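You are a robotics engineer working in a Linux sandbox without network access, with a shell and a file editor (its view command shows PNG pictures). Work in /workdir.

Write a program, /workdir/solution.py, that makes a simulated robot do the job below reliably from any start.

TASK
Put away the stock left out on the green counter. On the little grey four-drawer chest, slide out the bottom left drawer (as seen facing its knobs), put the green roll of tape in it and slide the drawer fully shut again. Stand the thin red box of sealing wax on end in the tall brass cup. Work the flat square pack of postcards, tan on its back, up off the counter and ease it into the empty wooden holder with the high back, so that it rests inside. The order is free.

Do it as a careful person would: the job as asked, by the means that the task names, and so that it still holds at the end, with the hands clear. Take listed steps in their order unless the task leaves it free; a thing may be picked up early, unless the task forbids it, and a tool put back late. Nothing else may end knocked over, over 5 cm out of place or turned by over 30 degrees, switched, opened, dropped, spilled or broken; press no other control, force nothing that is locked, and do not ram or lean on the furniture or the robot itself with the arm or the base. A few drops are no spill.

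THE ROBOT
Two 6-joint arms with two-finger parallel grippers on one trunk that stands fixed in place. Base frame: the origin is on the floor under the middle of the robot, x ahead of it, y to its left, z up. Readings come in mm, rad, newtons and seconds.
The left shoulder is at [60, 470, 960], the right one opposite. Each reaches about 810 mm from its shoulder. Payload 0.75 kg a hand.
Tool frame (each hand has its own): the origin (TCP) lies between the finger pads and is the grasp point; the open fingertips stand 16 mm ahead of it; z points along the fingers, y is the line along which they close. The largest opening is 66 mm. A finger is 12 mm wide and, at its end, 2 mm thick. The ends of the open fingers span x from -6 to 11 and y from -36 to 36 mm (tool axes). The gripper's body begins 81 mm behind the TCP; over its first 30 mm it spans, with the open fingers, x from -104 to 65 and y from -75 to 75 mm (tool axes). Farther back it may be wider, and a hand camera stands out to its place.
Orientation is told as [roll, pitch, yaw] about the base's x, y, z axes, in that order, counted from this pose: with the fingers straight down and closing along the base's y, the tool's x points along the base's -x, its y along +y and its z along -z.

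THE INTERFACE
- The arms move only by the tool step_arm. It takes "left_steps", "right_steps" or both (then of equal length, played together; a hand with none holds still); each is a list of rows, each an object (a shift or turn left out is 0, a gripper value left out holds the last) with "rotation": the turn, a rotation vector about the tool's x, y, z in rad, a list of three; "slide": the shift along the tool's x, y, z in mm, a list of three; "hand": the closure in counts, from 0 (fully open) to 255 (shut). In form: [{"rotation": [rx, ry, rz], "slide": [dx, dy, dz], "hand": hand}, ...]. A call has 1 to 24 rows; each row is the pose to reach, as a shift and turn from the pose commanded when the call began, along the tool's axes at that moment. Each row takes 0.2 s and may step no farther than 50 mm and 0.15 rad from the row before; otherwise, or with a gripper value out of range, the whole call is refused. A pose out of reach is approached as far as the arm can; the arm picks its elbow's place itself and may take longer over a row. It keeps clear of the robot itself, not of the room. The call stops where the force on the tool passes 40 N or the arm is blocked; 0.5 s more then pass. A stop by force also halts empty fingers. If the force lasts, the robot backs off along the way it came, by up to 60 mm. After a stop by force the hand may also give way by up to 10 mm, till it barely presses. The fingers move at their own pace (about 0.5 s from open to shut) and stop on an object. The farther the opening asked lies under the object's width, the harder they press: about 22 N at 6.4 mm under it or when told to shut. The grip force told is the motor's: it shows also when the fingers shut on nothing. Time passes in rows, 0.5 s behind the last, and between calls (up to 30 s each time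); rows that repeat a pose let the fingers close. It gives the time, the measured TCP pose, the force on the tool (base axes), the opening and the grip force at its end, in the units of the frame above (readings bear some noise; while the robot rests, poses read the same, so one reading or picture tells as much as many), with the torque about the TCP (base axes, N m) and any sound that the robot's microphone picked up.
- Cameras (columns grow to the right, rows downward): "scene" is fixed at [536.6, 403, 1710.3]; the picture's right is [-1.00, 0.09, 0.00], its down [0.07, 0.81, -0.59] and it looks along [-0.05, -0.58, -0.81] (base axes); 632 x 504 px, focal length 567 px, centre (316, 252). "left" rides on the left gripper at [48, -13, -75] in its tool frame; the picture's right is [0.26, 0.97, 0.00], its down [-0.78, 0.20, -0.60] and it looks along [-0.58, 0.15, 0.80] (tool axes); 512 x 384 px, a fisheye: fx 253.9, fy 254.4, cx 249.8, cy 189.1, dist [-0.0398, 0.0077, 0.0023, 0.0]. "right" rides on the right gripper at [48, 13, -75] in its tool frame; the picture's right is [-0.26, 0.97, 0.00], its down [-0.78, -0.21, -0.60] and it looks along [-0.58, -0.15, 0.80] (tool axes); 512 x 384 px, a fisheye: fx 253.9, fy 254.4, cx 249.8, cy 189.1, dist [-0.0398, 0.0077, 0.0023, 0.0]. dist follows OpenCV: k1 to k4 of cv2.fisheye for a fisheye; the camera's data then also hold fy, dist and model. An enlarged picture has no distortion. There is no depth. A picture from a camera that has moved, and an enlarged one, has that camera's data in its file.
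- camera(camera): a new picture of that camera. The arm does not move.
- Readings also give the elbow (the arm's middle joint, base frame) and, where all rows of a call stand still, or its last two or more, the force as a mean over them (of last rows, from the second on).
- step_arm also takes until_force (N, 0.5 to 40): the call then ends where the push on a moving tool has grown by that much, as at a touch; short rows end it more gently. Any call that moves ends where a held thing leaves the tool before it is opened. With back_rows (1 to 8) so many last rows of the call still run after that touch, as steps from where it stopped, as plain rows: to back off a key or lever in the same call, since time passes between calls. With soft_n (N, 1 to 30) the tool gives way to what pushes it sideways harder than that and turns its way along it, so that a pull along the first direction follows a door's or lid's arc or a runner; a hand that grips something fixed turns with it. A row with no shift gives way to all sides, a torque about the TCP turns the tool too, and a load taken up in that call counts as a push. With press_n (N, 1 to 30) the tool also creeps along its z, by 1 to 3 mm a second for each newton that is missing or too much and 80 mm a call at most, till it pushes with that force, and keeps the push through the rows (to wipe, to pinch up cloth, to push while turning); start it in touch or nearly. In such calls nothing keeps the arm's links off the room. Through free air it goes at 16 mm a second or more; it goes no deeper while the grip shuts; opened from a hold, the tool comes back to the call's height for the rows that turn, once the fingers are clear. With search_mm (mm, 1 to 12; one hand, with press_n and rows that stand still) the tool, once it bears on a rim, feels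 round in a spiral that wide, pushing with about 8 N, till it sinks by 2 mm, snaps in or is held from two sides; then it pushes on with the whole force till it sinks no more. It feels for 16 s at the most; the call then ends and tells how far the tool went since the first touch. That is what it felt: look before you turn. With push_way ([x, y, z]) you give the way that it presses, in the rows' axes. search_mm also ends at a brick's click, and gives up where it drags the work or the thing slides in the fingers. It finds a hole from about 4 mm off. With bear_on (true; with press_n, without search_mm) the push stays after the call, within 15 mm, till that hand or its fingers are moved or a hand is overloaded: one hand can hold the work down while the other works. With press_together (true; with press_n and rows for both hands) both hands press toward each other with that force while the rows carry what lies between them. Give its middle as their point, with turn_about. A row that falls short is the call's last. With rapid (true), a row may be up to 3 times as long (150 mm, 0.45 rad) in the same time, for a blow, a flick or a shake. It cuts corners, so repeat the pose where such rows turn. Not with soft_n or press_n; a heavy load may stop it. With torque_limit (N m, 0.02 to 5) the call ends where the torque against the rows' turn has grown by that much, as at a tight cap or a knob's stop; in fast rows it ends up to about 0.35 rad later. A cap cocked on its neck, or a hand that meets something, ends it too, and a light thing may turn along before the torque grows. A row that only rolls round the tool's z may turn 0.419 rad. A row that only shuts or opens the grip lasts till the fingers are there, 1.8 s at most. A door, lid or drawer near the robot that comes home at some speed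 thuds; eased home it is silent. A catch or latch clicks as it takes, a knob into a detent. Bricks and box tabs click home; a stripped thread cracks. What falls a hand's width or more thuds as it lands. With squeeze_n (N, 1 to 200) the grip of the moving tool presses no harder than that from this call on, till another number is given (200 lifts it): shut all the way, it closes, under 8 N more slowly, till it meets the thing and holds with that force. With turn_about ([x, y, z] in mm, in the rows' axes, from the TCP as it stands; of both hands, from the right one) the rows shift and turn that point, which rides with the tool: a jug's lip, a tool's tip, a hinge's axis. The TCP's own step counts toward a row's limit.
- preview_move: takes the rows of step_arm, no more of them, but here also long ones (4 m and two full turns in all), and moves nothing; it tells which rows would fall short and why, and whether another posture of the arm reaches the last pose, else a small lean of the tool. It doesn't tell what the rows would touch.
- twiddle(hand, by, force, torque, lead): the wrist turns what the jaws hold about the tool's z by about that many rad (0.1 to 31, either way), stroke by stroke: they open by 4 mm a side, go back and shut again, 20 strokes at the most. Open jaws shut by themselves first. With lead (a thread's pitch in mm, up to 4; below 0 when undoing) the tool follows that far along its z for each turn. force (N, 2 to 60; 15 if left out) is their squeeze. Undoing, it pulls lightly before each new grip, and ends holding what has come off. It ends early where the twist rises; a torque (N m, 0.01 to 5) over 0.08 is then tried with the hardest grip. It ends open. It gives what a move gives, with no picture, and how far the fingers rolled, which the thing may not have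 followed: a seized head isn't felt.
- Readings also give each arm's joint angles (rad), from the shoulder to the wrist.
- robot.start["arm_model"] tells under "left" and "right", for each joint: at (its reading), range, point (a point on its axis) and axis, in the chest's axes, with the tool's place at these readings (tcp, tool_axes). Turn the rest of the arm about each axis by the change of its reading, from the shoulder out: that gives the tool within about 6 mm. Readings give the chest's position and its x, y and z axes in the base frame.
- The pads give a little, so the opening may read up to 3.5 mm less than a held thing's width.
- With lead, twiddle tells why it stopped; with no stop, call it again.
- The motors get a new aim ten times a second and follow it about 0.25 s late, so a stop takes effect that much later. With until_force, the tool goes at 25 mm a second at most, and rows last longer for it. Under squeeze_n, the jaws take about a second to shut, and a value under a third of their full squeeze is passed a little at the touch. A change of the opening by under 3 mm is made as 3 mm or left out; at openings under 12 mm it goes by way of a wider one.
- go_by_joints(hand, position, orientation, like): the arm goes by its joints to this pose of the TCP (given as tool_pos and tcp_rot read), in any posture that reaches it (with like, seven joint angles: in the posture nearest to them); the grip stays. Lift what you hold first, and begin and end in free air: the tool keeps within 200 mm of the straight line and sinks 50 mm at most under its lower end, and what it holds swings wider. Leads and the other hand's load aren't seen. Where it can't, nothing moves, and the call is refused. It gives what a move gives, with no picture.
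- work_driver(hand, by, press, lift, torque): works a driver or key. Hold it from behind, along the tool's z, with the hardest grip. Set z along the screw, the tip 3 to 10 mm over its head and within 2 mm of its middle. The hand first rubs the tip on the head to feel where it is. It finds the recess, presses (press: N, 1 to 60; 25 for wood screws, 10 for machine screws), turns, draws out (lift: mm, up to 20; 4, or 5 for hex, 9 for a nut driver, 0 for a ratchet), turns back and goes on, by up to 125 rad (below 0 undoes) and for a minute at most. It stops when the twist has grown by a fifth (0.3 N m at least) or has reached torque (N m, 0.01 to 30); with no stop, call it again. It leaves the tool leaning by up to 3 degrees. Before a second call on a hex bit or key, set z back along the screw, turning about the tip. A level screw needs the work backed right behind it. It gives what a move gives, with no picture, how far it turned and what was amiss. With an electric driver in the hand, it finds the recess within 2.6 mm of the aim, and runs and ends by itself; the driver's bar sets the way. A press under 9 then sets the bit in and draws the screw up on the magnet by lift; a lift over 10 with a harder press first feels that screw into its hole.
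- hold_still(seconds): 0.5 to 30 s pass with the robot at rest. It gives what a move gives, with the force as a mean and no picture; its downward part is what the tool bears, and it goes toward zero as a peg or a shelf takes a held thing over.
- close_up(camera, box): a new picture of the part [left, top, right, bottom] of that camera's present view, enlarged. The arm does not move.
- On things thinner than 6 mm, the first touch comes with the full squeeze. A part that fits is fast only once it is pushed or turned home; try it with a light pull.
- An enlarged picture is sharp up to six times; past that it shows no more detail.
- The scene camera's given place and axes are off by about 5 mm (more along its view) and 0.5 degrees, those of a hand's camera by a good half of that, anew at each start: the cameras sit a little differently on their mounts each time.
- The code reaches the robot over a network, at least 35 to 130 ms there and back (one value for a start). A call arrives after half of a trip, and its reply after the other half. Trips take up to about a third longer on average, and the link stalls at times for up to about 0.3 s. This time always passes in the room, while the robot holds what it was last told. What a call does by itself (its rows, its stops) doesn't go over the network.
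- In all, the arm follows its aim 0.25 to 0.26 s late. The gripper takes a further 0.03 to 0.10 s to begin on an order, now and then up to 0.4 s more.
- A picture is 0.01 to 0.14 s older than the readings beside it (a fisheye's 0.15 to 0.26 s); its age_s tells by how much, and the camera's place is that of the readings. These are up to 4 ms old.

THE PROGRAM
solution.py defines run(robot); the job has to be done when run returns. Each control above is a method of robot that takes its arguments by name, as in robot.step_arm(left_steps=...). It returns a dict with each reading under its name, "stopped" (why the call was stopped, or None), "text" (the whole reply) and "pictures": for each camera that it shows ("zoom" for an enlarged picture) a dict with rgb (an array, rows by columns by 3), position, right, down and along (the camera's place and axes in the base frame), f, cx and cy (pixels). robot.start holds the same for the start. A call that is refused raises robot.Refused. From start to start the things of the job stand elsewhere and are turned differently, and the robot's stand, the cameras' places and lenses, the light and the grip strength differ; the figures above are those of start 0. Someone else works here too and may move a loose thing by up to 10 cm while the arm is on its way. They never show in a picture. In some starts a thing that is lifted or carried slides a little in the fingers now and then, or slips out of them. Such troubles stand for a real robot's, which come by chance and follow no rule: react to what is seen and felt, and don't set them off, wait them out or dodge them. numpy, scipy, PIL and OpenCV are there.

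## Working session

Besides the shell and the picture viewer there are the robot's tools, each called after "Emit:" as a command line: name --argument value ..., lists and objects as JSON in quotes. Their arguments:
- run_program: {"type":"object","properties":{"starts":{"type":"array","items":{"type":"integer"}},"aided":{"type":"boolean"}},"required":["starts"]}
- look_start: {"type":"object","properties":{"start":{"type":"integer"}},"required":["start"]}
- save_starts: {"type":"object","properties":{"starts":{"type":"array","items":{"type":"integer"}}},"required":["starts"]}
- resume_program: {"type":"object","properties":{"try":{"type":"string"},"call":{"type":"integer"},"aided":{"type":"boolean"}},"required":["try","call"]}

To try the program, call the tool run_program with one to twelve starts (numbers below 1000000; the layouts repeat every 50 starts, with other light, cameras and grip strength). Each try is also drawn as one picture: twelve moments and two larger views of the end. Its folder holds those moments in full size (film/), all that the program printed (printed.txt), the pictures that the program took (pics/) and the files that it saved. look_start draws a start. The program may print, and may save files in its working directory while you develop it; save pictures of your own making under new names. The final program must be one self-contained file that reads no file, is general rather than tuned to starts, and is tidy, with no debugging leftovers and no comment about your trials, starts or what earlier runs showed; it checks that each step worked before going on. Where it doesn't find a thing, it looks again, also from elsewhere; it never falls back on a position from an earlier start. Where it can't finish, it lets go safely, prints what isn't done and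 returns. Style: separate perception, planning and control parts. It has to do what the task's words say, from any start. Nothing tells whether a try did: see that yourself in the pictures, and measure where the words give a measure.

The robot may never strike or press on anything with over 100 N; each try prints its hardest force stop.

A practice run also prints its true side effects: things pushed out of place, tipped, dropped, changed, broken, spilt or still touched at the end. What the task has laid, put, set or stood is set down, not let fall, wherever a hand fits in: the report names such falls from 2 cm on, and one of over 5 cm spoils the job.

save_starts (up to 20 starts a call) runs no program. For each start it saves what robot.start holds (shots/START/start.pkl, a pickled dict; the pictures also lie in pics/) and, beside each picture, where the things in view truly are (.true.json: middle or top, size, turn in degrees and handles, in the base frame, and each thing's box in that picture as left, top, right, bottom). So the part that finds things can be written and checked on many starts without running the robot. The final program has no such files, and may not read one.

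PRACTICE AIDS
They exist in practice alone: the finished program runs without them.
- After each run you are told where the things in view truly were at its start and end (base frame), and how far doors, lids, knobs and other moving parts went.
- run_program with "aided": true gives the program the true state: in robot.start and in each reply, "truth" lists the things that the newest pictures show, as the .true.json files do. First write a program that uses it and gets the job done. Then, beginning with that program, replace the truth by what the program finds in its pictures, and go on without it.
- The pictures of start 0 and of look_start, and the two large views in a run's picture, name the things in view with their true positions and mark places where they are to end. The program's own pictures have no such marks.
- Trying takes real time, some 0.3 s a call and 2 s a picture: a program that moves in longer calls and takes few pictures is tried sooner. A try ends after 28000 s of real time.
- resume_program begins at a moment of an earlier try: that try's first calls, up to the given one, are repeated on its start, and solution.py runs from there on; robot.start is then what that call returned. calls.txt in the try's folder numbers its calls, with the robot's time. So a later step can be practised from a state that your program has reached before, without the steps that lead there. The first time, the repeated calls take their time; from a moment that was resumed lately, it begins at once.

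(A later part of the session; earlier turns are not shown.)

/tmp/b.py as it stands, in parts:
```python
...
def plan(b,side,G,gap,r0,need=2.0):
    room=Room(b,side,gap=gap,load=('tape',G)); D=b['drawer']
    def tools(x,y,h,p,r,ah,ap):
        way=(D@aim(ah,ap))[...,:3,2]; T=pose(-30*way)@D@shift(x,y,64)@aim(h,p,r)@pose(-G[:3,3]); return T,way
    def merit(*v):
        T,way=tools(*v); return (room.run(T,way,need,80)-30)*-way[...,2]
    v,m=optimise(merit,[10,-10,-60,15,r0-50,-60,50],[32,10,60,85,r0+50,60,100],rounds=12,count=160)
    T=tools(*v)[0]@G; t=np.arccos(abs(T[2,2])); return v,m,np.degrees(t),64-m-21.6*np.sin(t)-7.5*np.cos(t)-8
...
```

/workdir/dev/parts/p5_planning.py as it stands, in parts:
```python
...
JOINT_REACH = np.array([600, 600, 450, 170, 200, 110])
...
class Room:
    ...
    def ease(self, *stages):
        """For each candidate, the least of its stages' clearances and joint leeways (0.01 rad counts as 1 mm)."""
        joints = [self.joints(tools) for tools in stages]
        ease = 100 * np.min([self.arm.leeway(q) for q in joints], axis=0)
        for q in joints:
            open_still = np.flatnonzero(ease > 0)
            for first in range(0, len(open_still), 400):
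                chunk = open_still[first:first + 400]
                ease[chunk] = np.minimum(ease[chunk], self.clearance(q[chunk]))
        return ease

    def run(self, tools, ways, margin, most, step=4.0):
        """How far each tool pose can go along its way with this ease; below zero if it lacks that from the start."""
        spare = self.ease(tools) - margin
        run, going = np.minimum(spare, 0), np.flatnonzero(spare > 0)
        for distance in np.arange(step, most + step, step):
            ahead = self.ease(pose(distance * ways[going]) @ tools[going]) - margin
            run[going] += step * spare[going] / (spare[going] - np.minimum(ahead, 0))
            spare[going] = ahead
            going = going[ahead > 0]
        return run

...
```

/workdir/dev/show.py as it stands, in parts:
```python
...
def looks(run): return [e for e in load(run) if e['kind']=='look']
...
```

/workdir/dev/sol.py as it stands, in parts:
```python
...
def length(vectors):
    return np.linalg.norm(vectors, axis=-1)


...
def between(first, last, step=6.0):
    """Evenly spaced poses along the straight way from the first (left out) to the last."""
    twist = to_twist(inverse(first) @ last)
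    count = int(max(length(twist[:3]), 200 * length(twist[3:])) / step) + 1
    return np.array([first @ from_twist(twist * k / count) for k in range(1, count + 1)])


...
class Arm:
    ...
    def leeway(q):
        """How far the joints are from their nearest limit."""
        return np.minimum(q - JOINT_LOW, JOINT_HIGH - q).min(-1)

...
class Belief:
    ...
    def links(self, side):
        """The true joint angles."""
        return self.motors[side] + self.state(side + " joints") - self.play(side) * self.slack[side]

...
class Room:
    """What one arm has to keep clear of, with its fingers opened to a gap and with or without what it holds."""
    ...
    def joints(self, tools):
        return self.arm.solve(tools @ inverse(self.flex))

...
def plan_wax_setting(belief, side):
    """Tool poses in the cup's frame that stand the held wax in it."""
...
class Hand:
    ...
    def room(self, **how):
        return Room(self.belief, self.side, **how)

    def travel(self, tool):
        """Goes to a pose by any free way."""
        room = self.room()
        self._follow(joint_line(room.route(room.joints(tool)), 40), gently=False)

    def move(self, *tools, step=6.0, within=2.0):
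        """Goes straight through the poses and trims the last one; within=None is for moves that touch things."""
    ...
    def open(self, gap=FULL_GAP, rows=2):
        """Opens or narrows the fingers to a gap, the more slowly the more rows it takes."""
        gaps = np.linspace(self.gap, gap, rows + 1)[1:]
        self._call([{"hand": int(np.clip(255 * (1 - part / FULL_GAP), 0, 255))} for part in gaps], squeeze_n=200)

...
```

```bash
cd /workdir/dev; cat parts/p6_plans.py
```

```text
# ======================================================================================================
# Planning: where to hold each thing and how to bring it to its place
# ======================================================================================================

# The arm, its tool's pose in the thing's frame, the gap to come with and the width that the fingers will meet.
Grasp = collections.namedtuple("Grasp", "side grip gap width")

STAND_OFF = 60.0
KNOB_GAP = 26.0
PACK_GRIP_DEPTH = 17.0
PACK_OVERHANG = 27.0
PACK_FOOT, PACK_TIPPING_LEAN = 16.0, 12.0
WAX_ENDS = [spin(2, end) @ spin(0, face) for end in (90, -90) for face in range(0, 360, 90)]
PACK_EDGES = [spin(2, edge) @ spin(0, face) for edge in range(0, 360, 90) for face in (0, 180)]


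def half_size(half, frame):
    return np.abs(half @ frame[:3, :3])


def plan_rest(belief, side):
    """A pose out of the other arm's way, from which the hand's camera overlooks the counter."""
    room, sign = Room(belief, side, ignore=[OTHER[side]]), ARMS[side].sign

    def tool(x, y, z):
        return shift(x, -sign * y, z) @ aim(20 * sign, 70)

    def merit(x, y, z):
        return rated(room.ease(tool(x, y, z)), (abs(x - 260) + abs(y - 290) + abs(z - 1100)) / 10, AMPLE)

    return tool(*best_plan("rest the arm", merit, [(180, 320), (220, 340), (1030, 1150)]))


def plan_way_out(belief, side):
    """A pose a little away from where the tool is, along the way that gains room fastest."""
    room, tool = Room(belief, side), belief[side]
    ways = np.stack(grid(*[np.linspace(-1, 1, 5)] * 3), -1)
    ways = unit(ways[(length(ways) > 0.9) & (ways[:, 2] >= 0)])
    gains = sum(np.minimum(room.ease(pose(ways * distance) @ tool), distance) / np.sqrt(distance)
                for distance in (3, 6, 12, 20, 32, 50))
    return pose(50 * ways[np.argmax(gains + 2 * ways @ (Z - tool[:3, 2]))]) @ tool


def plan_lookouts(belief, point):
    """For each arm that can, a tool pose from which its camera sees the point from nearby."""
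    for side in sorted(ARMS, key=lambda side: length(point - ARMS[side].shoulder)):
        room, ahead = Room(belief, side), heading_to(side, point)

        def tool(heading, pitch, distance):
            return backed(pose(point) @ aim(ahead + heading, pitch) @ spin(1, 20), distance)

        def merit(heading, pitch, distance):
            return rated(room.ease(tool(heading, pitch, distance)), abs(pitch - 60) / 3 + distance / 15, 20)

        most, values = optimise(merit, [(-40, 40), (25, 75), (130, 330)])
        if most > 0:
            yield side, tool(*values)


# ---- The drawer and the tape

def drawer_at(extension):
    return shift(-np.asarray(extension)) @ DRAWER_SHUT


def plan_knob_grasp(belief, extension):
    rooms = {side: Room(belief, side, gap=KNOB_GAP, ignore=["drawer"]) for side in ARMS}
    ends = belief["drawer"], belief["chest"] @ drawer_at(extension)

    def grip(heading, pitch):
        return pose(KNOB) @ aim(heading, pitch) @ pinch(6.5)

    def merit(side, heading, pitch):
        stages = [backed(end @ grip(heading, pitch), back) for end in ends for back in (0, STAND_OFF)]
        return rated(rooms[side].ease(*stages), abs(heading) + abs(pitch - 33) / 4 + (side == "left"))

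    side, *values = best_plan("take the knob", merit, [(-14, 14), (22, 58)], ARMS)
    return Grasp(side, grip(*values), KNOB_GAP, 2 * KNOB_RADIUS)


def plan_tape_grasp(belief, sides):
    """Across the roll where it lies flat, by its faces where it stands on its rim."""
    tape = belief["tape"]
    flat = abs(tape[2, 2]) > 0.7
    gap, width = (FULL_GAP, 2 * TAPE_OUTER) if flat else (40, 2 * TAPE_HALF)
    rooms = {side: Room(belief, side, gap=gap) for side in sides}

    def tool(side, heading, pitch):
        if flat:
            return pose(tape[:3, 3]) @ aim(heading_to(side, tape[:3, 3]) + heading, pitch) @ pinch(3.5)
        return pose(tape[:3, 3]) @ aim(azimuth(tape[:3, 2]) + 90 * np.sign(heading), pitch) @ pinch(-9)

    def merit(side, heading, pitch):
        grasp = tool(side, heading, pitch)
        ease = np.minimum(rooms[side].ease(grasp) + 4, rooms[side].ease(backed(grasp, STAND_OFF), raised(grasp, 40)))
        return rated(ease, abs(pitch - 55) / 5 + abs(heading) / 20)

    side, *values = best_plan("take the tape", merit, [(-100, 100), (35, 90)], sides)
    return Grasp(side, inverse(tape) @ tool(side, *values), gap, width)


def plan_handover(belief, giver):
    """Where the giver shows the tape, low over the counter, and how the other hand takes it by its faces."""
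    taker, held = OTHER[giver], inverse(belief[giver]) @ belief["tape"]
    outward = azimuth(held[2, :3])
    rooms = Room(belief, giver, ignore=[taker]), Room(belief, taker, gap=40, ignore=[giver, "tape"])
    front = belief["counter"][0, 3]

    def showing(x, y, z, heading, pitch, roll):
        return shift(front + x, y, COUNTER_TOP + z) @ aim(ARMS[giver].sign * heading, pitch, roll)

    def grip(flip, angle):
        return aim(outward + 180 + angle, 0, flip) @ pinch(12 - TAPE_OUTER)

    def merit(flip, angle, x, y, z, *turns):
        giving = showing(x, y, z, *turns)
        taking = giving @ held @ grip(flip, angle)
        ease = np.minimum(rooms[0].ease(giving, backed(giving, 50)), rooms[1].ease(taking, backed(taking, STAND_OFF)))
        return rated(ease, z / 5 + abs(angle) / 4 + np.maximum(130 - x, 0) / 6, 20)

    flip, angle, *values = best_plan("hand the tape over", merit, [(-30, 30), (50, 220), (-120, 120), (50, 200), (20, 110),
                                                                 (5, 85), (-100, 100)], (90, -90))
    return showing(*values), Grasp(taker, grip(flip, angle), 40, 2 * TAPE_HALF)


def plan_posting(belief, side):
    """Tool poses in the drawer's frame: above its mouth, and as deep in it as the tape can be brought."""
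    room, drawer = Room(belief, side, gap=2 * TAPE_HALF + 6), belief["drawer"]
    middle = (inverse(belief[side]) @ belief["tape"])[:3, 3]

    def entry(quarter, x, y, heading, pitch, roll, way_heading, way_pitch):
        way = aim(way_heading, way_pitch)[..., :3, 2]
        return pose(-36 * way) @ shift(x, y, DRAWER_RIM) @ aim(heading, pitch, quarter + roll) @ pose(-middle), way

    def run(*values):
        tool, way = entry(*values)
        return room.run(drawer @ tool, way @ drawer[:3, :3].T, 2.5, 76)

    def merit(*values):
        return (run(*values) - 36) * -entry(*values)[1][..., 2]

    values = best_plan("put the tape into the drawer", merit, [(14, 32), (-10, 10), (-55, 55), (30, 80), (-40, 40),
                                                              (-40, 40), (45, 85)], (-135, -45, 45, 135))
    tool, way = entry(*values)
    return tool, pose(way * run(*np.array(values)[:, None])) @ tool


# ---- The wax

WAX_SETTING = [(-75, 75), (0, 12), (0, 12), (0, 12), (0, 30)]


def wax_into_cup(belief, side, grip, heading, offset, lean, drop, entry_lean):
    """Tool poses from above the cup down into it, and their cost; the grip is counted from the wax's upper end."""
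    cup = belief["cup"][:3, 3]
    facing = pose(cup) @ spin(2, heading_to(side, cup))
    level = spin(1, 90) @ grip
    upright = spin(2, heading - azimuth(level[..., :3, 2])) @ shift(z=WAX_HALF[1]) @ level
    foot = CUP_FLOOR + drop + WAX_HALF[2] * np.sin(np.radians(lean))
    stages = [facing @ shift(-offset * part, 0, foot * part + (CUP_HEIGHT + 32) * (1 - part))
              @ spin(1, -lean * part - entry_lean * (1 - part)) @ upright for part in np.linspace(0, 1, 5)]
    return stages, abs(heading) / 40 + offset / 4 + lean / 3 + drop + entry_lean / 12


def plan_wax_grasp(belief, sides):
    """Near one end and aslant, so that the same hold will stand the box in the cup."""
    wax = belief["wax"]
    ends = [end for end in WAX_ENDS if (wax @ end)[2, 2] - (wax @ end)[2, 0] > 0.6]

    def gap(end):
        return min(2 * half_size(WAX_HALF, end)[1] + 28, FULL_GAP)

    def grip(end, roll, pitch, along, below):
        x, _, z = half_size(WAX_HALF, end)
        return shift(along - x, 0, z - np.minimum(below, 2 * z - 4)) @ aim(0, pitch, roll) @ pinch()

    def merit(side, end, roll, pitch, along, below, *setting):
        hold = grip(end, roll, pitch, along, below)
        grasp, (stages, cost) = wax @ end @ hold, wax_into_cup(belief, side, hold, *setting)
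        room = Room(belief, side, gap=gap(end))
        ease = np.minimum(room.ease(grasp) + 3, room.ease(backed(grasp, STAND_OFF), raised(grasp, 40)))
        ease = np.minimum(ease, Room(belief, side, gap=gap(end) - 18, ignore=["wax"]).ease(*stages))
        overlap = np.minimum(along / np.maximum(np.cos(np.radians(pitch)), 0.01), below / np.sin(np.radians(pitch)))
        return rated(ease, cost + np.maximum(24 - overlap, 0) + np.maximum(18 - np.minimum(along, below), 0))

    side, end, *values = best_plan("stand the wax in the cup", merit, [(10, 135), (12, 40), (10, 32), *WAX_SETTING],
                                   sides, ends, (0, 180))
    return Grasp(side, end @ grip(end, *values[:4]), gap(end), 2 * half_size(WAX_HALF, end)[1])


def plan_wax_setting(belief, side):
    """Tool poses in the cup's frame that stand the held wax in it."""
    hold = inverse(belief["wax"]) @ belief[side]
    hold = min((inverse(end) @ hold for end in WAX_ENDS), key=lambda grip: grip[0, 3])
    room = Room(belief, side, gap=belief.gap[side] + 10, load=False)
    loaded = Room(belief, side)

    def merit(*setting):
        stages, cost = wax_into_cup(belief, side, hold, *setting)
        return rated(np.minimum(room.ease(*stages), loaded.ease(*stages[:-1]) - 3), cost)

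    stages = wax_into_cup(belief, side, hold, *best_plan("stand the wax in the cup", merit, WAX_SETTING))[0]
    return inverse(belief["cup"]) @ np.array(stages)


# ---- The pack of postcards

PACK_SETTING = [(-35, PACK_TIPPING_LEAN), (-50, PACK_TIPPING_LEAN)]


def near_edge(pack):
    """The pack's frame turned so that z is up and x points from the edge nearest the robot to the far one."""
    return max(PACK_EDGES, key=lambda edge: (pack @ edge)[0, 0] + (pack @ edge)[2, 2])


def pack_in_holder(height, face, lean):
    """In the holder's frame, the pose of a pack that stands with its x down and leans toward the high back."""
    foot = shift(0, PACK_FOOT, HOLDER_FLOOR + PACK_HALF[2] * np.abs(np.sin(np.radians(lean))))
    return foot @ spin(0, -np.asarray(lean)) @ spin(2, face) @ spin(1, 90) @ shift(-height / 2)


def pack_into_holder(height, grip, face, lean, hand_lean):
    """Tool poses that set the pack down at a lean, the gap to open to, and tool poses that then tip it over."""
    standing = pack_in_holder(height, face, lean) @ grip
    setting = [raised(standing, 100), raised(standing, 40), standing]
    slant = np.radians(PACK_TIPPING_LEAN + 8 - np.minimum(hand_lean, lean))
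    gap = np.minimum(13 * np.tan(slant) + 2 * PACK_HALF[2] / np.cos(slant) + 12, FULL_GAP)
    tipping = []
    for part in (0, 0.5, 1):
        pack = pack_in_holder(height, face, lean + part * (PACK_TIPPING_LEAN - lean))
        hand = pack_in_holder(height, face, lean + part * np.minimum(hand_lean - lean, 0))
        front = -np.sign(face)
        tip = pack @ shift(PACK_GRIP_DEPTH - 2 - height / 2, grip[..., 1, 3] + FINGERTIP * grip[..., 1, 2], front * PACK_HALF[2])
        turned = (hand @ grip)[..., :3, :3]
        tipping.append(pose(tip[..., :3, 3] - front * hand[..., :3, 2] * np.asarray(gap / 2)[..., None], turned) @ pinch())
    return setting, gap, tipping


def rate_pack_setting(belief, side, height, grip, face, lean, hand_lean):
    setting, _, tipping = pack_into_holder(height, grip, face, lean, hand_lean)
    holder = belief["holder"]
    ease = np.minimum(Room(belief, side, gap=10, load=False, ignore=["pack"]).ease(*(holder @ tool for tool in setting)),
                      Room(belief, side, gap=26, load=False, ignore=["pack"]).ease(
                          holder @ tipping[-1], backed(holder @ tipping[-1], 40)) + 4)
    return ease, (PACK_TIPPING_LEAN - lean) / 5 + (PACK_TIPPING_LEAN - np.minimum(hand_lean, lean)) / 5


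def plan_pack_grasp(belief, sides):
    """A grasp that hooks one finger under the overhang, and the tool's pose in the pack's frame once it is shut."""
    edge = near_edge(belief["pack"])
    flat, (x, _, z) = belief["pack"] @ edge, half_size(PACK_HALF, edge)

    def hold(roll, angle, depth=PACK_GRIP_DEPTH):
        return shift(depth - x) @ aim(angle, 0, roll) @ pinch()

    def gap(tilt):
        return (PACK_GRIP_DEPTH * np.sin(np.radians(tilt)) + 2 * z) / np.cos(np.radians(tilt)) + 18

    def hook(roll, angle, tilt):
        return shift(-x, 0, -z) @ spin(1, tilt) @ shift(x, 0, gap(tilt) / 2 - 6) @ hold(roll, angle)

    def merit(side, roll, face, angle, tilt, *setting):
        ease, cost = rate_pack_setting(belief, side, 2 * x, hold(roll, angle), face, *setting)
        grasp = flat @ hook(roll, angle, tilt)
        reaching = Room(belief, side, gap=36, ignore=["pack"]).ease(grasp, backed(grasp, 35), raised(grasp, 80))
        return rated(np.minimum(ease, reaching + 4), cost + abs(angle) / 8 + tilt / 4)

    side, roll, _, angle, tilt, *_ = best_plan("take the pack", merit, [(-50, 50), (8, 45), *PACK_SETTING],
                                               sides, (90, -90), (90, -90))
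    lifted = shift(x, 0, -z) @ spin(1, tilt) @ shift(-x, 0, z) @ hold(roll, angle)
    return Grasp(side, edge @ hook(roll, angle, tilt), gap(tilt), 2 * z), edge @ lifted, edge @ hold(roll, angle)


def plan_pack_setting(belief, side):
    """In the holder's frame: see pack_into_holder; also the pose that the pack is to end in."""
    hold = inverse(belief["pack"]) @ belief[side]
    edge = min(PACK_EDGES, key=lambda edge: (inverse(edge) @ hold)[0, 3])
    height, grip = 2 * half_size(PACK_HALF, edge)[0], inverse(edge) @ hold

    def merit(*setting):
        return rated(*rate_pack_setting(belief, side, height, grip, *setting))

    face, *values = best_plan("stand the pack in the holder", merit, PACK_SETTING, (90, -90))
    return (*pack_into_holder(height, grip, face, *values), pack_in_holder(height, face, 20) @ inverse(edge))
```

```bash
cd /workdir/dev; cat parts/p7_control.py parts/p8_job.py; cat harness.py; cat ../runs/010_start8/out.txt | cut -c1-220
```

```text
# ======================================================================================================
# Control: one arm and its gripper
# ======================================================================================================

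STILL = np.array([1, 1.5, 2, 3, 3, 6]) / 1000
GENTLE_ROW = np.array([20, 12, 12, 30, 30, 40]) / 1000
TWIST_WEIGHTS = np.array([1, 1, 1, 40, 40, 40])
MOST_ROWS = 24


class Hand:
    """Moves an arm so that its tool, as the belief has it, goes where it is told.

    The joints stick: each rests off its command, to one side after moving up and to the other after moving
    down. Commands lead by that lag, which is learnt as the arm goes, and by the play of the gears.
    """

    def __init__(self, robot, belief, side):
        self.robot, self.belief, self.side, self.arm = robot, belief, side, ARMS[side]
        self.reply, self.command, self.lag_error = robot.start, None, np.zeros((2, 6))
        self._anchor()

    @property
    def tool(self):
        return self.belief[self.side]

    @property
    def gap(self):
        return self.belief.gap[self.side]

    def room(self, **how):
        return Room(self.belief, self.side, **how)

    def travel(self, tool):
        """Goes to a pose by any free way."""
        room = self.room()
        self._follow(joint_line(room.route(room.joints(tool)), 40), gently=False)

    def move(self, *tools, step=6.0, within=2.0):
        """Goes straight through the poses and trims the last one; within=None is for moves that touch things."""
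        tools = (self.tool, *tools)
        path = self.room().joints(np.concatenate([between(a, b, step) for a, b in zip(tools, tools[1:])]))
        if self.arm.leeway(path).min() < -0.09:
            raise Setback(f"the {self.side} arm cannot reach")
        self._follow(path, learn=within is not None)
        for _ in range(0 if within is None else 4):
            links = self.belief.links(self.side)
            error = TWIST_WEIGHTS * to_twist(inverse(self.tool) @ tools[-1])
            if length(error) < within:
                break
            effects = TWIST_WEIGHTS[:, None] * adjoint(inverse(self.tool)) @ self.arm.jacobian(links)
            change = np.linalg.pinv(effects * [1, 0, 0, 1, 1, 1], rcond=1e-3) @ error
            if length(effects @ change - error) > 0.75 * within:
                change = path[-1] - links
            self._follow([links + change])

    def open(self, gap=FULL_GAP, rows=2):
        """Opens or narrows the fingers to a gap, the more slowly the more rows it takes."""
        gaps = np.linspace(self.gap, gap, rows + 1)[1:]
        self._call([{"hand": int(np.clip(255 * (1 - part / FULL_GAP), 0, 255))} for part in gaps], squeeze_n=200)

    def shut(self, force=200):
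        """Shuts the fingers and gives the gap at which they stop."""
        self._call([{"hand": 255}] * 3, squeeze_n=force)
        return self.gap

    def _lag(self, motors, ways):
        up, down = self.arm.dead_band(motors) + self.lag_error
        return (up + down) / 2 + ways * (up - down) / 2

    def _follow(self, path, gently=True, learn=True):
        """Runs through true joint angles."""
        belief, side = self.belief, self.side
        reached, motors, ways = belief.links(side), belief.motors[side], np.zeros(6)
        turning, commands = motors, [self.arm.solve(self.command)]
        for goal in path:
            change = goal - reached
            moving = (np.abs(change) > STILL) | (np.sign(change) == ways)
            turning = np.where(moving & (np.sign(change) == -ways), motors, turning)
            reached, ways = np.where(moving, goal, reached), np.where(moving, np.sign(change), ways)
            motors = np.where(moving, goal - belief.state(side + " joints") + belief.play(side) * ways, motors)
            commands.append(motors - self._lag(motors, ways))
        if gently:
            rows = int((np.abs(commands[-1] - commands[-2]) / GENTLE_ROW).max()) + 2
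            commands[-2:] = np.linspace(commands[-2], commands[-1], rows)
        belief.moved(side, turning)
        self._drive(commands[1:])
        if gently and learn:
            self.lag_error += 0.5 * np.clip(belief.motors[side] - motors, -0.012, 0.012) * [ways > 0, ways < 0]

    def _drive(self, commands):
        tools = [self.command]
        for tool in self.arm.tool(np.array(commands)):
            distance, angle = apart(tools[-1], tool)
            tools += list(between(tools[-1], tool, 28)) if distance > 48 or angle > 0.14 else [tool]
        for first in range(1, len(tools), MOST_ROWS):
            batch = tools[first:first + MOST_ROWS]
            twists = [to_twist(inverse(self.command) @ tool) for tool in batch]
            self.command = batch[-1]
            self._call([{"slide": twist[:3].tolist(), "rotation": twist[3:].tolist()} for twist in twists])

    def _call(self, rows, **options):
        self._read(self.robot.step_arm(**{self.side + "_steps": rows}, **options))
        stopped = self.reply["stopped"]
        if stopped:
            self._anchor()
            raise Setback(f"the {self.side} arm was stopped: {stopped}")

    def _anchor(self):
        """Gives the arm a known command under which it stays where it is."""
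        motors = self.belief.motors[self.side]
        self.command = self.arm.tool(motors - self._lag(motors, 0))
        orientation = Rotation.from_matrix(self.command[:3, :3] @ FINGERS_DOWN).as_euler("xyz")
        self._read(self.robot.go_by_joints(hand=self.side, position=self.command[:3, 3].tolist(),
                                           orientation=orientation.tolist(), like=self.reply[self.side + "_joint angles"]))

    def _read(self, reply):
        self.reply = reply
        for side, arm in ARMS.items():
            self.belief.moved(side, arm.from_reading(reply[side + "_joint angles"]))
            self.belief.gap[side] = reply[side + "_opening"]


# ======================================================================================================
# The job
# ======================================================================================================

ATTEMPTS = 4
ROUNDS = 2
EMPTY_GAP = 3.0
NUDGED = np.array([1.5, 1.5, 0, 0, 0, 0.015])
IN_FINGERS = np.array([2, 0.5, 2, 0.015, 0.05, 0.015])
SLID_IN_FINGERS = np.array([6, 0.7, 6, 0.02, 0.12, 0.02])
ON_RUNNERS = np.array([3, 0.3, 0.3, 0.002, 0.002, 0.002])
LET_GO = np.array([4, 4, 1.5, 0.05, 0.05, 0.08])


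class Job:
    """The three chores. Each goes by the present state of things, so it can be taken up again after a setback."""

    def __init__(self, robot):
        self.robot, self.belief = robot, Belief(robot.start)
        self.eyes = Eyes(robot, self.belief)
        self.eyes.first_look()
        self.hands = {side: Hand(robot, self.belief, side) for side in ARMS}
        self.resting = set()

    def work(self, chores):
        """Does the chores and gives the names of those that are left."""
        for name, _ in itertools.product(list(chores) * ROUNDS, range(ATTEMPTS)):
            if name in chores:
                try:
                    chores[name]()
                    del chores[name]
                except (Setback, self.robot.Refused) as setback:
                    print(f"{name}: {setback}")
                    self.recover()
        for side in ARMS:
            self.rest(side)
        return list(chores)

    # ---- Chores

    def stow_wax(self):
        self.find("cup")
        hand = self.holding("wax")
        if hand is None:
            self.find("wax")
            self.rest("right")
            hand = self.pick("wax", plan_wax_grasp(self.belief, ["left"]))
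        self.lower(hand, "cup", lambda: plan_wax_setting(self.belief, hand.side))
        self.let_go(hand, hand.gap + 10)
        self.withdraw(hand)
        views = self.eyes.look(hand.side, "scene", closely=self.belief["wax"][:3, 3])
        upright = self.belief["wax"]
        evidence = self.eyes.locate(views, "wax", [upright], LET_GO)

    def stow_tape(self):
        self.find("chest")
        self.slide_drawer(DRAWER_TRAVEL)
        self.find("tape")
        self.rest("right")
        giver = self.pick("tape", plan_tape_grasp(self.belief, ["left"]))
        showing, grasp = plan_handover(self.belief, giver.side)
        giver.travel(showing)
        self.check_load(giver)
        hand = self.take("tape", grasp)
        giver.open()
        giver.move(backed(giver.tool, 50), step=12)
        self.rest(giver.side)
        self.check_load(hand)
        self.lower(hand, "drawer", lambda: plan_posting(self.belief, hand.side))
        self.let_go(hand, hand.gap + 6)
        self.belief.missing.add("tape")
        self.withdraw(hand)
        self.eyes.look(hand.side, "scene", closely=self.belief["drawer"][:3, 3])
        self.slide_drawer(0)

    def stow_pack(self):
        belief = self.belief
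        self.inspect("holder")
        self.find("pack")
        self.rest("left")
        grasp, lifted, grip = plan_pack_grasp(belief, ["right"])
        hand = self.reach("pack", grasp, (35, 14))
        pack = belief["pack"]
        hand.shut(6)
        self.eyes.look(hand.side, "scene", closely=pack[:3, 3])
        hand.move(pack @ lifted, step=4, within=None)
        hand.shut()
        belief.put("pack", inverse(grip), SLID_IN_FINGERS, hand.side)
        hand.move(raised(hand.tool, 25), within=None)
        self.check_load(hand)
        self.lower(hand, "holder", lambda: plan_pack_setting(belief, hand.side)[0])
        _, gap, tipping, leaning = plan_pack_setting(belief, hand.side)
        self.let_go(hand, gap)
        hand.move(*(belief["holder"] @ tool for tool in tipping), step=3, within=None)
        belief.put("pack", belief["holder"] @ leaning, LET_GO)
        self.withdraw(hand)
        views = self.eyes.look(hand.side, "scene", closely=belief["pack"][:3, 3])
        self.eyes.locate(views, "pack", [belief["holder"] @ leaning], LET_GO)

    # ---- Skills

    def slide_drawer(self, extension):
        belief = self.belief
        if "drawer" not in belief.ties:
            belief.put("drawer", DRAWER_SHUT, 0.2 * ON_RUNNERS, "chest")
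        grasp = plan_knob_grasp(belief, extension)
        self.rest(OTHER[grasp.side])
        hand = self.reach("drawer", grasp)
        self.grip(hand, grasp, force=10)
        beyond = 2 if extension else -2.5
        hand.move(belief["chest"] @ drawer_at(extension + beyond) @ grasp.grip, step=3, within=None)
        hand.open(KNOB_GAP)
        belief.put("drawer", drawer_at(extension), ON_RUNNERS, "chest")
        belief.loosen("chest", NUDGED)
        hand.move(backed(hand.tool, 45), step=10, within=None)
        views = self.eyes.look(hand.side, "scene", closely=belief["drawer"][:3, 3])
        self.eyes.locate(views, "drawer", [drawer_at(extension)], ON_RUNNERS, "chest")

    def pick(self, name, grasp):
        hand = self.take(name, grasp)
        hand.move(raised(hand.tool, 35), within=None)
        self.check_load(hand)
        return hand

    def take(self, name, grasp):
        hand = self.reach(name, grasp)
        self.grip(hand, grasp)
        self.belief.put(name, inverse(grasp.grip), IN_FINGERS, hand.side)
        return hand

    def reach(self, name, grasp, stops=(STAND_OFF, 22)):
        """Brings the open fingers round a thing in stages, looking at it after each."""
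        belief, hand = self.belief, self.hands[grasp.side]
        planned = belief[name]
        self.resting.discard(hand.side)
        hand.open(grasp.gap)
        hand.travel(backed(planned @ grasp.grip, stops[0]))
        for back in (*stops[1:], 0, 0):
            cameras = [hand.side, "scene"] if back == stops[1] else [hand.side]
            self.eyes.look(*cameras, closely=planned[:3, 3])
            self.insist(name, planned)
            hand.move(backed(belief[name] @ grasp.grip, back), step=6 if back else 4, within=4 if back else 1.5)
        return hand

    def lower(self, hand, target, plan):
        """Brings a held thing through the tool poses, in the target's frame, that the plan gives."""
        belief = self.belief
        planned, stages = belief[target], plan()
        hand.travel(planned @ stages[0])
        self.check_load(hand, planned[:3, 3])
        self.insist(target, planned)
        stages = plan()
        hand.move(belief[target] @ stages[0])
        for stage in stages[1:]:
            self.eyes.look(hand.side)
            self.insist(target, planned)
            hand.move(belief[target] @ stage, step=4, within=None if stage is stages[-1] else 2)

    def let_go(self, hand, gap):
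        name = self.belief.held(hand.side)
        hand.open(gap, rows=4)
        self.belief.put(name, self.belief[name], LET_GO)
        self.eyes.stowed.add(name)

    def withdraw(self, hand):
        hand.move(plan_way_out(self.belief, hand.side), within=None)

    def rest(self, side):
        if side not in self.resting:
            self.hands[side].travel(plan_rest(self.belief, side))
            self.resting.add(side)

    # ---- Checks

    def holding(self, name):
        return next((hand for side, hand in self.hands.items() if self.belief.held(side) == name), None)

    def find(self, name):
        if not self.belief.knows(name):
            raise Setback(f"the {name} is not to be seen")

    def inspect(self, name):
        self.find(name)

    def insist(self, name, planned):
        """Gives up the approach if a thing is no longer where it was when the approach was planned."""
        distance, angle = apart(planned, self.belief[name])
        if not self.belief.knows(name) or distance > 15 or angle > 0.15:
            raise Setback(f"the {name} has moved")

    def grip(self, hand, grasp, force=200):
        if abs(hand.shut(force) - grasp.width + 1) > 4.5:
            hand.open(grasp.gap)
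            raise Setback("the fingers did not meet what they should")

    def check_load(self, hand, closely=None):
        """Makes sure that a hand still holds its thing, and sees how it sits in the fingers."""
        belief, name = self.belief, self.belief.held(hand.side)
        if hand.gap < EMPTY_GAP:
            raise Setback(f"the {name} has slipped out")
        belief.loosen(name, 0.5 * IN_FINGERS)
        views = self.eyes.look(hand.side, "scene", closely=belief[name][:3, 3] if closely is None else closely)
        held = inverse(hand.tool) @ belief[name]
        if self.eyes.locate(views, name, [held], IN_FINGERS, hand.side) < ENOUGH_EVIDENCE:
            swung = inverse(pinch(8)) @ spin(1, [0, -15, 15, -30, 30, -50, 50, -70, 70]) @ pinch(8) @ held
            self.eyes.locate(views, name, swung, SLID_IN_FINGERS, hand.side)

    def recover(self):
        raise RuntimeError("stop")


def run(robot):
    job = Job(robot)
    for name in job.work({"the wax in the cup": job.stow_wax, "the tape in the shut drawer": job.stow_tape,
                          "the postcards in the holder": job.stow_pack}):
        print(f"Not done: {name}.")
# ---- dev harness: logs only
import pickle as _pk, copy as _cp, time as _tm, traceback as _tb
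_LOG = []; _TRUTH = {}; _OUT = None
np.set_printoptions(precision=1, suppress=True, linewidth=200)
def say(*a, loud=False):
    global _OUT
    _OUT = _OUT or open('out.txt', 'w')
    print(*a, file=_OUT, flush=True)
    if loud: print(*a)
class _Rec:
    def __init__(s, robot):
        s._r = robot; s.start = robot.start; s.Refused = robot.Refused; s.n = 0; s._note(robot.start)
    def _note(s, r):
        for t in r.get('truth') or []: _TRUTH[t['name'] + ('_top' if 'top' in t else '')] = t
    def __getattr__(s, k):
        def f(**kw):
            r = getattr(s._r, k)(**kw); s.n += 1; s._note(r)
            _LOG.append(dict(kind='call', n=s.n, call=k, kw=kw, r={a: b for a, b in r.items() if a != 'pictures'}))
            if r.get('stopped') or 'out of reach' in r['text'] or 'sound' in r['text'].lower():
                say('  !', s.n, k, r.get('stopped'), [l for l in r['text'].split('\n') if 'reach' in l or 'sound' in l.lower()])
            return r
        return f
_N = {'chest': ('small drawer chest', 67.5), 'holder': ('postcard box', 41.25), 'pack': ('postcard pack', 0), 'wax': ('sealing wax box', 0), 'cup': ('brass cup', 50), 'tape': ('washi tape roll', 0)}
def _errs(b):
    o = []
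    for k, (n, z) in _N.items():
        if b.knows(k) and n in _TRUTH: o.append(f"{k[0:2]}{(carry(b[k], [[0, 0, z]])[0] - _TRUTH[n]['centre']).round().astype(int).tolist()}".replace(' ', ''))
    return ' '.join(o)
_view_init = View.__init__
def _vi(s, camera, picture, belief):
    _view_init(s, camera, picture, belief); s.picture = picture
View.__init__ = _vi
def _wrap_look(name):
    old = getattr(Eyes, name)
    def f(s, views, *a, **k):
        if getattr(s, '_in', 0): return old(s, views, *a, **k)
        b0 = _cp.deepcopy(s.belief); t = _tm.time(); s._in = 1
        try: ev = old(s, views, *a, **k)
        finally: s._in = 0
        n = sum(e['kind'] == 'look' for e in _LOG)
        _LOG.append(dict(kind='look', i=n, fn=name, before=b0, after=_cp.deepcopy(s.belief), pics=[(v.camera, v.picture) for v in views], args=(a, k), truth=dict(_TRUTH), tumbled=set(s.tumbled), stowed=set(s.stowed)))
        say(f'look {n} call {s.robot.n} {name}', [v.camera for v in views], f'{_tm.time() - t:.1f}s', {k: round(float(v), 2) for k, v in ev.items()} if isinstance(ev, dict) else ev if name != 'locate' else (a[0], len(a[1]), round(float(ev), 2), str(s.belief.ties[a[0]][1] @ from_twist(s.belief.state(a[0])) @ [0, 0, 0, 1])), s.belief.missing or '', _errs(s.belief))
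        return ev
    setattr(Eyes, name, f)
for _n in ('take_in', 'track', 'locate'):
    if hasattr(Eyes, _n): _wrap_look(_n)
_follow = Hand._follow
def _fo(s, path, gently=True, learn=True):
    try: _follow(s, path, gently, learn)
    finally:
        goal = s.arm.tool(path[-1]); now = s.arm.tool(s.belief.links(s.side))
        say(f'  {s.side[0]} {s.robot.n} rows {len(path)} to', goal[:3, 3], 'err', now[:3, 3] - goal[:3, 3], 'q', (s.belief.links(s.side) - path[-1]) * 1000, 'F', np.round(s.reply[s.side + '_ft_force']), 'gap', s.gap, '' if learn else 'touch')
Hand._follow = _fo
_sb = Setback.__init__
def _sbi(s, *a): _sb(s, *a); say('SETBACK', *a, loud=True)
Setback.__init__ = _sbi
_bp = best_plan
def best_plan(what, merit, bounds, *ch, **kw):
    t = _tm.time(); v = _bp(what, merit, bounds, *ch, **kw); m = merit(*v[:len(ch)], *np.array(v[len(ch):])[:, None])[0]
    say(f'PLAN {what}: {m:.0f}', [x if isinstance(x, str) else round(float(x)) for x in v if not isinstance(x, np.ndarray)], f'{_tm.time() - t:.1f}s'); return v
def _trace(cls, name):
    old = getattr(cls, name)
    def f(s, *a, **k):
        say(f'== {name}', *[x if isinstance(x, (str, int, float)) else getattr(x, 'side', '') for x in a], f'(call {s.robot.n})')
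        r = old(s, *a, **k)
        if name in ('shut', 'open'): say('   gap', s.gap)
        return r
    setattr(cls, name, f)
for _n in ('shut', 'open'): _trace(Hand, _n)
for _n in vars(Job).copy():
    if not _n.startswith('_') and callable(getattr(Job, _n)): _trace(Job, _n)
def _harness(fn):
    def run(robot):
        try: fn(_Rec(robot))
        except Exception: say(_tb.format_exc(), loud=True)
        finally:
            for e in _LOG:
                for k in ('before', 'after'):
                    if k in e: e[k] = e[k].__dict__
            _pk.dump(_LOG, open('log.pkl', 'wb'))
    return run
look 0 call 0 take_in ['scene'] 2.1s {'chest': 0.45, 'holder': 0.28, 'cup': 0.39, 'pack': 0.53, 'wax': 0.43, 'tape': 0.2}  ch[4,-9,0] ho[3,-10,0] pa[2,-9,0] wa[2,-10,0] cu[4,-6,0] ta[3,-10,0]
look 1 call 0 track ['left', 'right'] 0.5s set()  ch[3,-3,0] ho[2,-4,0] pa[1,-3,0] wa[0,-4,0] cu[3,-1,0] ta[1,-3,0]
look 2 call 0 take_in ['scene', 'left', 'right'] 7.1s {'chest': 0.97, 'holder': 0.62, 'cup': 0.66, 'pack': 1.34, 'wax': 0.65, 'tape': 0.56}  ch[1,0,0] ho[0,0,0] pa[-1,0,1] wa[-1,0,0] cu[1,3,0] ta[-1,1,0]
== work  (call 2)
== stow_wax (call 2)
== find cup (call 2)
== holding wax (call 2)
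== find wax (call 2)
== rest right (call 2)
PLAN rest the arm: 160 [260, 290, 1100] 0.0s
  r 3 rows 15 to [ 259.8 -289.5 1100.2] err [-0.1 -0.5  2.5] q [-0.8 -4.1 -4.3 -0.2  2.6 -1.7] F [5. 9. 9.] gap 66.0 
PLAN stand the wax in the cup: 115 ['left', 0, 34, 20, 31, -12, 0, 1, 0, 6] 2.9s
== pick wax left (call 3)
== take wax left (call 3)
== reach wax left (call 3)
== open 42.00000000000001 (call 3)
   gap 42.0
  l 5 rows 14 to [348.4  95.1 919.2] err [-1.1 -1.  -0.9] q [ -1.2   2.2  -6.7 -14.7   0.    8.2] F [ 0. -2.  5.] gap 42.0 
look 3 call 7 take_in ['left', 'scene'] 0.6s {}  ch[0,2,0] ho[-1,1,0] pa[-2,1,1] wa[-2,2,0] cu[-1,4,0] ta[-2,3,0]
== insist wax  (call 7)
  l 8 rows 7 to [378.4  97.6 898.8] err [-0.2 -1.7  0.7] q [ 0.2 -1.5 -4.7 -7.9 -5.6 -0.5] F [-6. 11.  5.] gap 42.0 
look 4 call 9 take_in ['left'] 0.3s {}  ch[-2,3,0] ho[-2,2,0] pa[-3,1,1] wa[-4,2,0] cu[-3,4,0] ta[-5,3,0]
== insist wax  (call 9)
  l 10 rows 6 to [394.4  98.5 887.3] err [ 0.9 -2.7  0.6] q [  0.6   3.5 -10.6  -4.8  -2.7   1.4] F [-6. 12.  2.] gap 42.0 
  l 11 rows 1 to [394.5  98.4 887.3] err [-0.3  0.7 -1. ] q [ 0.9 -0.   0.  -7.7 -1.1  5.2] F [ 1. -1. -2.] gap 42.0 
look 5 call 12 take_in ['left'] 0.2s {}  ch[-1,2,0] ho[-1,1,0] pa[-2,1,1] wa[-2,2,0] cu[-2,4,0] ta[-3,3,0]
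== insist wax  (call 12)
  l 13 rows 2 to [397.1  97.8 887.4] err [ 0.4 -0.4  0.4] q [ 0.5  0.6 -3.8 -3.7  1.  10. ] F [ 4. -8. -0.] gap 42.0 
== grip left left (call 13)
== shut 200 (call 13)
   gap 13.1
  l 15 rows 6 to [397.2  96.3 922.7] err [-0.8  1.5 -2.9] q [ 0.   3.3  1.9 -7.4  2.2  0.6] F [  1.   0. -10.] gap 13.1 touch
== check_load left (call 15)
look 6 call 17 take_in ['left', 'scene'] 0.6s {}  ch[-1,2,0] ho[-1,1,0] pa[-2,1,1] wa[-1,3,-6] cu[-2,3,0] ta[-3,3,0]
look 7 call 17 locate ['left', 'scene'] 0.1s ('wax', 1, -0.05, '[-20.1   0.6  43.8   1. ]')  ch[-1,3,0] ho[-1,1,0] pa[-2,1,1] wa[-1,3,-6] cu[-2,4,0] ta[-3,3,0]
look 8 call 17 locate ['left', 'scene'] 0.8s ('wax', 9, 0.26, '[-24.6   0.2  40.1   1. ]')  ch[-1,2,0] ho[-1,1,0] pa[-2,1,1] wa[-2,3,0] cu[-2,4,0] ta[-3,3,0]
== lower left cup  (call 17)
PLAN stand the wax in the cup: 115 [15, 1, 0, 0, 8] 0.5s
  l 19 rows 19 to [ 558.3  156.7 1091.7] err [-0.2 -0.8 -4.4] q [-3.1  6.8  0.4  6.4  3.9 -8.4] F [-16.  11.  -8.] gap 13.0 
== check_load left  (call 19)
look 9 call 21 take_in ['left', 'scene'] 0.7s {}  ch[-2,4,0] ho[-2,2,0] pa[-3,1,1] wa[-9,3,0] cu[-3,5,0] ta[-5,4,0]
look 10 call 21 locate ['left', 'scene'] 0.1s ('wax', 1, 0.31, '[-21.6  -0.2  41.8   1. ]')  ch[-2,4,0] ho[-2,2,0] pa[-3,2,1] wa[-5,2,2] cu[-4,5,0] ta[-5,4,0]
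== insist cup  (call 21)
PLAN stand the wax in the cup: 115 [-14, 0, 1, 0, 2] 0.6s
SETBACK the left arm cannot reach
== recover (call 21)
Traceback (most recent call last):
  File "solution.py", line 1587, in work
    chores[name]()
    ~~~~~~~~~~~~^^
  File "solution.py", line 1840, in f
    r = old(s, *a, **k)
  File "solution.py", line 1605, in stow_wax
    self.lower(hand, "cup", lambda: plan_wax_setting(self.belief, hand.side))
    ~~~~~~~~~~^^^^^^^^^^^^^^^^^^^^^^^^^^^^^^^^^^^^^^^^^^^^^^^^^^^^^^^^^^^^^^^
  File "solution.py", line 1840, in f
    r = old(s, *a, **k)
  File "solution.py", line 1710, in lower
    hand.move(belief[target] @ stages[0])
    ~~~~~~~~~^^^^^^^^^^^^^^^^^^^^^^^^^^^^
  File "solution.py", line 1478, in move
    raise Setback(f"the {self.side} arm cannot reach")
<run_path>.Setback: the left arm cannot reach

During handling of the above exception, another exception occurred:

Traceback (most recent call last):
  File "solution.py", line 1849, in run
    try: fn(_Rec(robot))
         ~~^^^^^^^^^^^^^
  File "solution.py", line 1771, in run
    for name in job.work({"the wax in the cup": job.stow_wax, "the tape in the shut drawer": job.stow_tape,
                ~~~~~~~~^^^^^^^^^^^^^^^^^^^^^^^^^^^^^^^^^^^^^^^^^^^^^^^^^^^^^^^^^^^^^^^^^^^^^^^^^^^^^^^^^^^
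  File "solution.py", line 1840, in f
    r = old(s, *a, **k)
  File "solution.py", line 1591, in work
    self.recover()
    ~~~~~~~~~~~~^^
  File "solution.py", line 1840, in f
    r = old(s, *a, **k)
  File "solution.py", line 1766, in recover
    raise RuntimeError("stop")
RuntimeError: stop
```

```bash
cd /workdir/dev; cat show.py dv.py build.py main.py py; cat /tmp/p1.py
```

```text
"""show.py RUN out.png cols scale look[:k]... [raw] : overlays of logged looks"""
from dv import *
def load(run):
    L=pickle.load(open(f'/workdir/runs/{run}/log.pkl','rb'))
    for e in L:
        for k in ('before','after'):
            if k in e: b=Belief.__new__(Belief); b.__dict__=e[k]; e[k]=b
    return L
def looks(run): return [e for e in load(run) if e['kind']=='look']
if __name__=='__main__':
    run,out,cols,sc=sys.argv[1:5]; sc=float(sc); LL=looks(run); ims=[];lab=[]
    a=sys.argv[5:]; raw='raw' in a; when='before' if 'before' in a else 'after'
    for w in [x for x in a if x[0].isdigit()]:
        i,_,k=w.partition(':'); e=LL[int(i)]
        for j,(cam,pic) in enumerate(e['pics']):
            if k and int(k)!=j: continue
            v=View(cam,pic,e[when]); s2=sc*512/v.rgb.shape[1]
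            ims.append(cv2.resize(v.rgb,None,fx=s2,fy=s2,interpolation=cv2.INTER_CUBIC) if raw else draw(e[when],v,s2)); lab.append(f'{i}:{j} {cam}')
    save(out,mont(ims,int(cols),lab))
"""offline helpers"""
import sys,time,pickle; sys.path.insert(0,'/workdir/dev')
from sol import *
from common import truth,start,starts
from mont import mont,save
np.set_printoptions(precision=2,suppress=True,linewidth=170)
NAMES={'chest':('small drawer chest',90,0),'holder':('postcard box',0,0),'pack':('postcard pack',90,3.5),'wax':('sealing wax box',0,23),'cup':('brass cup',0,0),'tape':('washi tape roll',0,7.5)}
def true_poses(tr):
    P={}
    for k,(n,a,z) in NAMES.items():
        t=tr.get(n) or tr.get(n+'_top')
        if t: c=t.get('centre',t.get('top')); P[k]=shift(c[0],c[1],860+z)@spin(2,t['yaw']+a)
    if 'chest' not in P and 'pack' in P: P['chest']=shift(*(P['pack'][:3,3]+[288,139,-3.5]).round(-1))
    c=P['chest'][:3,3]; P['counter']=shift(c[0]-320,c[1]-560,860); return P
def draw(belief,view,sc=1,names=None):
    im=cv2.resize(view.rgb,None,fx=sc,fy=sc,interpolation=cv2.INTER_CUBIC)
    names=names or belief.things()+([view.camera] if view.camera in ARMS else [])
    for p in sightings(belief,view,names):
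        for u in (view.project(p.points)+.5)*sc-.5: cv2.circle(im,tuple(np.round(u).astype(int).tolist()),1,(255,255,0) if p.name in belief.missing else (255,0,255),-1)
    for c in cv2.findContours(view.blind.astype(np.uint8),cv2.RETR_LIST,cv2.CHAIN_APPROX_SIMPLE)[0]: cv2.polylines(im,[((c+.5)*sc).astype(np.int32)],True,(0,160,255),1)
    return im
def boxes(im,view,shape,where,sc=1,col=(255,255,0)):
    for lo,hi in shape.boxes:
        for a,b in Shape().block(lo,hi).lines:
            u=view.project(carry(where,np.linspace(a,b,12)))
            if np.abs(u).max()<3000: cv2.polylines(im,[np.round((u+.5)*sc-.5).astype(np.int32)],False,col,1)
    a=np.linspace(0,6.283,40)
    for m,ri,r,z0,z1 in shape.tubes:
        for z in (z0,z1):
            u=view.project(carry(where,np.c_[m[0]+r*np.cos(a),m[1]+r*np.sin(a),z+0*a]))
            if np.abs(u).max()<3000: cv2.polylines(im,[np.round((u+.5)*sc-.5).astype(np.int32)],False,col,1)
    return im
import glob,sys
src=''.join(open(p).read() for p in sorted(glob.glob('/workdir/dev/parts/p*.py'))).rstrip()+'\n'
open('/workdir/dev/sol.py','w').write(src)
if len(sys.argv)>1:
    extra='' if sys.argv[1]=='final' else ''.join('\n\n'+open(f'/workdir/dev/{a}.py').read() for a in sys.argv[1:])
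    open('/workdir/solution.py','w').write(src+extra)
run = _harness(run)
#!/bin/bash
PYTHONPATH=$PYTHONPATH:/workdir/dev OMP_NUM_THREADS=1 OPENBLAS_NUM_THREADS=1 python3 "$@" 2>&1 | sed -u 's/np.float[0-9]*(\([^)]*\))/\1/g'
from dv import *
import sol
REP=[]
_bp=sol.best_plan
def bp(what,merit,bounds,*ch):
    t0=time.time()
    try: v=_bp(what,merit,bounds,*ch)
    except Setback: REP.append(f'FAIL({what})'); raise
    m=merit(*v[:len(ch)],*np.array(v[len(ch):])[:,None])[0]
    REP.append(f"{what.split()[0]}:{m:.0f} {[x if isinstance(x,str) else round(float(x)) for x in v if not isinstance(x,np.ndarray)]} {time.time()-t0:.0f}s".replace(', ',',').replace("'",'')); return v
sol.best_plan=bp
def world(s):
    b=Belief(start(s))
    for k,P in true_poses(truth(s)).items(): b.put(k,P)
    if not b.knows('cup'): b.put('cup',pickle.load(open(f'/workdir/dev/cache/{s}.pkl','rb'))['cup'])
    b.put('drawer',DRAWER_SHUT,[.3]*6,'chest')
    for side in ARMS: b.motors[side]=ARMS[side].solve(plan_rest(b,side))
    REP.clear(); return b
def take(b,name,g,grip=None):
    grip=g.grip if grip is None else grip
    b.motors[g.side]=ARMS[g.side].solve(raised(b[name]@g.grip,40)); b.gap[g.side]=g.width; b.put(name,inverse(grip),[1]*6,g.side)
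def wax(b):
    g=plan_wax_grasp(b,['left']); take(b,'wax',g); plan_wax_setting(b,g.side)
def pack(b):
    for k in ('wax','tape'): b.missing.add(k)
    g,l,h=plan_pack_grasp(b,['right']); take(b,'pack',g,h); plan_pack_setting(b,g.side)
def tape(b):
    b.missing.add('wax'); plan_knob_grasp(b,50); b.put('drawer',drawer_at(50),[.3]*6,'chest')
    g=plan_tape_grasp(b,['left']); take(b,'tape',g); T,g2=plan_handover(b,'left')
    b.motors['left']=ARMS['left'].solve(T); take(b,'tape',g2); b.motors['left']=ARMS['left'].solve(plan_rest(b,'left')); REP.pop(); plan_posting(b,'right')
if __name__=='__main__':
  f=globals()[sys.argv[1]]
  for s in [int(a) for a in sys.argv[2:]]:
    if s==46: continue
    try: b=world(s); f(b)
    except Setback: pass
    except KeyError as e: REP.append(f'no {e}')
    print(s,*REP,flush=True)
```

```bash
cd /workdir/dev; cat > /tmp/d1.py <<'E'
from show import *
L=looks('010_start8'); b=L[10]['after']
print(b['cup'].round(2))
st=plan_wax_setting(b,'left'); room=Room(b,'left')
print(b.links('left'))
for s in st: print(room.joints(b['cup']@s))
path=room.joints(between(b['left'],b['cup']@st[0])); print(path)
E
./py /tmp/d1.py
```

```text
[[  1.     0.     0.   570.88]
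 [ -0.     1.     0.   150.91]
 [ -0.    -0.     1.   860.11]
 [  0.     0.     0.     1.  ]]
[-0.63  0.36  1.15  0.23  0.96  2.74]
[-0.51  0.52  0.8  -0.15  1.28 -2.83]
[-0.51  0.5   0.95 -0.16  1.16 -2.81]
[-0.51  0.5   1.06 -0.17  1.06 -2.8 ]
[-0.51  0.51  1.14 -0.18  0.97 -2.78]
[-0.51  0.53  1.21 -0.19  0.89 -2.76]
[[-0.62  0.37  1.14  0.21  0.96  2.79]
 [-0.62  0.37  1.13  0.18  0.97  2.83]
 [-0.61  0.37  1.11  0.15  0.98  2.88]
 [-0.6   0.38  1.1   0.13  0.99  2.92]
 [-0.59  0.39  1.09  0.1   1.01  2.97]
 [-0.59  0.39  1.07  0.08  1.02  3.01]
 [-0.58  0.4   1.06  0.05  1.03  3.05]
 [-0.57  0.41  1.04  0.03  1.05  3.09]
 [-0.56  0.41  1.02  0.01  1.07  3.13]
 [-0.56  0.42  1.   -0.01  1.09 -3.11]
 [-0.55  0.43  0.98 -0.03  1.11 -3.07]
 [-0.54  0.44  0.96 -0.05  1.13 -3.03]
 [-0.54  0.45  0.94 -0.07  1.15 -3.  ]
 [-0.53  0.47  0.92 -0.09  1.17 -2.96]
 [-0.52  0.48  0.89 -0.11  1.2  -2.93]
 [-0.52  0.49  0.86 -0.12  1.22 -2.89]
 [-0.51  0.51  0.83 -0.14  1.25 -2.86]
 [-0.51  0.52  0.8  -0.15  1.28 -2.83]]
```

```bash
cd /workdir/dev; python3 - <<'E'
import re
p='parts/p5_planning.py'; s=open(p).read()
s=s.replace('''        """For each candidate, the least of its stages' clearances and joint leeways (0.01 rad counts as 1 mm)."""
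        joints = [self.joints(tools) for tools in stages]
        ease = 100 * np.min([self.arm.leeway(q) for q in joints], axis=0)
''','''        """For each candidate, the least of its stages' clearances and joint leeways (0.01 rad counts as 1 mm).

        The stages follow each other, so no joint may have to go the long way round between them.
        """
        joints = [self.joints(tools) for tools in stages]
        ease = 100 * np.min([np.minimum(self.arm.leeway(q), 2.5 - np.abs(q - joints[0]).max(-1)) for q in joints], axis=0)
''')
s=s.replace('''    def run(self, tools''','''    def effort(self, tools):
        """A small cost for the way from where the arm is."""
        return length((self.joints(tools) - self.belief.links(self.side)) * JOINT_REACH) / 200

    def run(self, tools''')
open(p,'w').write(s)
p='parts/p6_plans.py'; s=open(p).read()
s=s.replace("loaded.ease(*stages[:-1]) - 3), cost)","loaded.ease(*stages[:-1]) - 3), cost + room.effort(stages[0]))")
open(p,'w').write(s)
p='parts/p8_job.py'; s=open(p).read()
s=s.replace('''        stages = plan()
        hand.move(belief[target] @ stages[0])
''','''        stages = plan()
        hand.travel(belief[target] @ stages[0])
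''')
open(p,'w').write(s)
E
python3 build.py harness main
```

```text
(no output)
```

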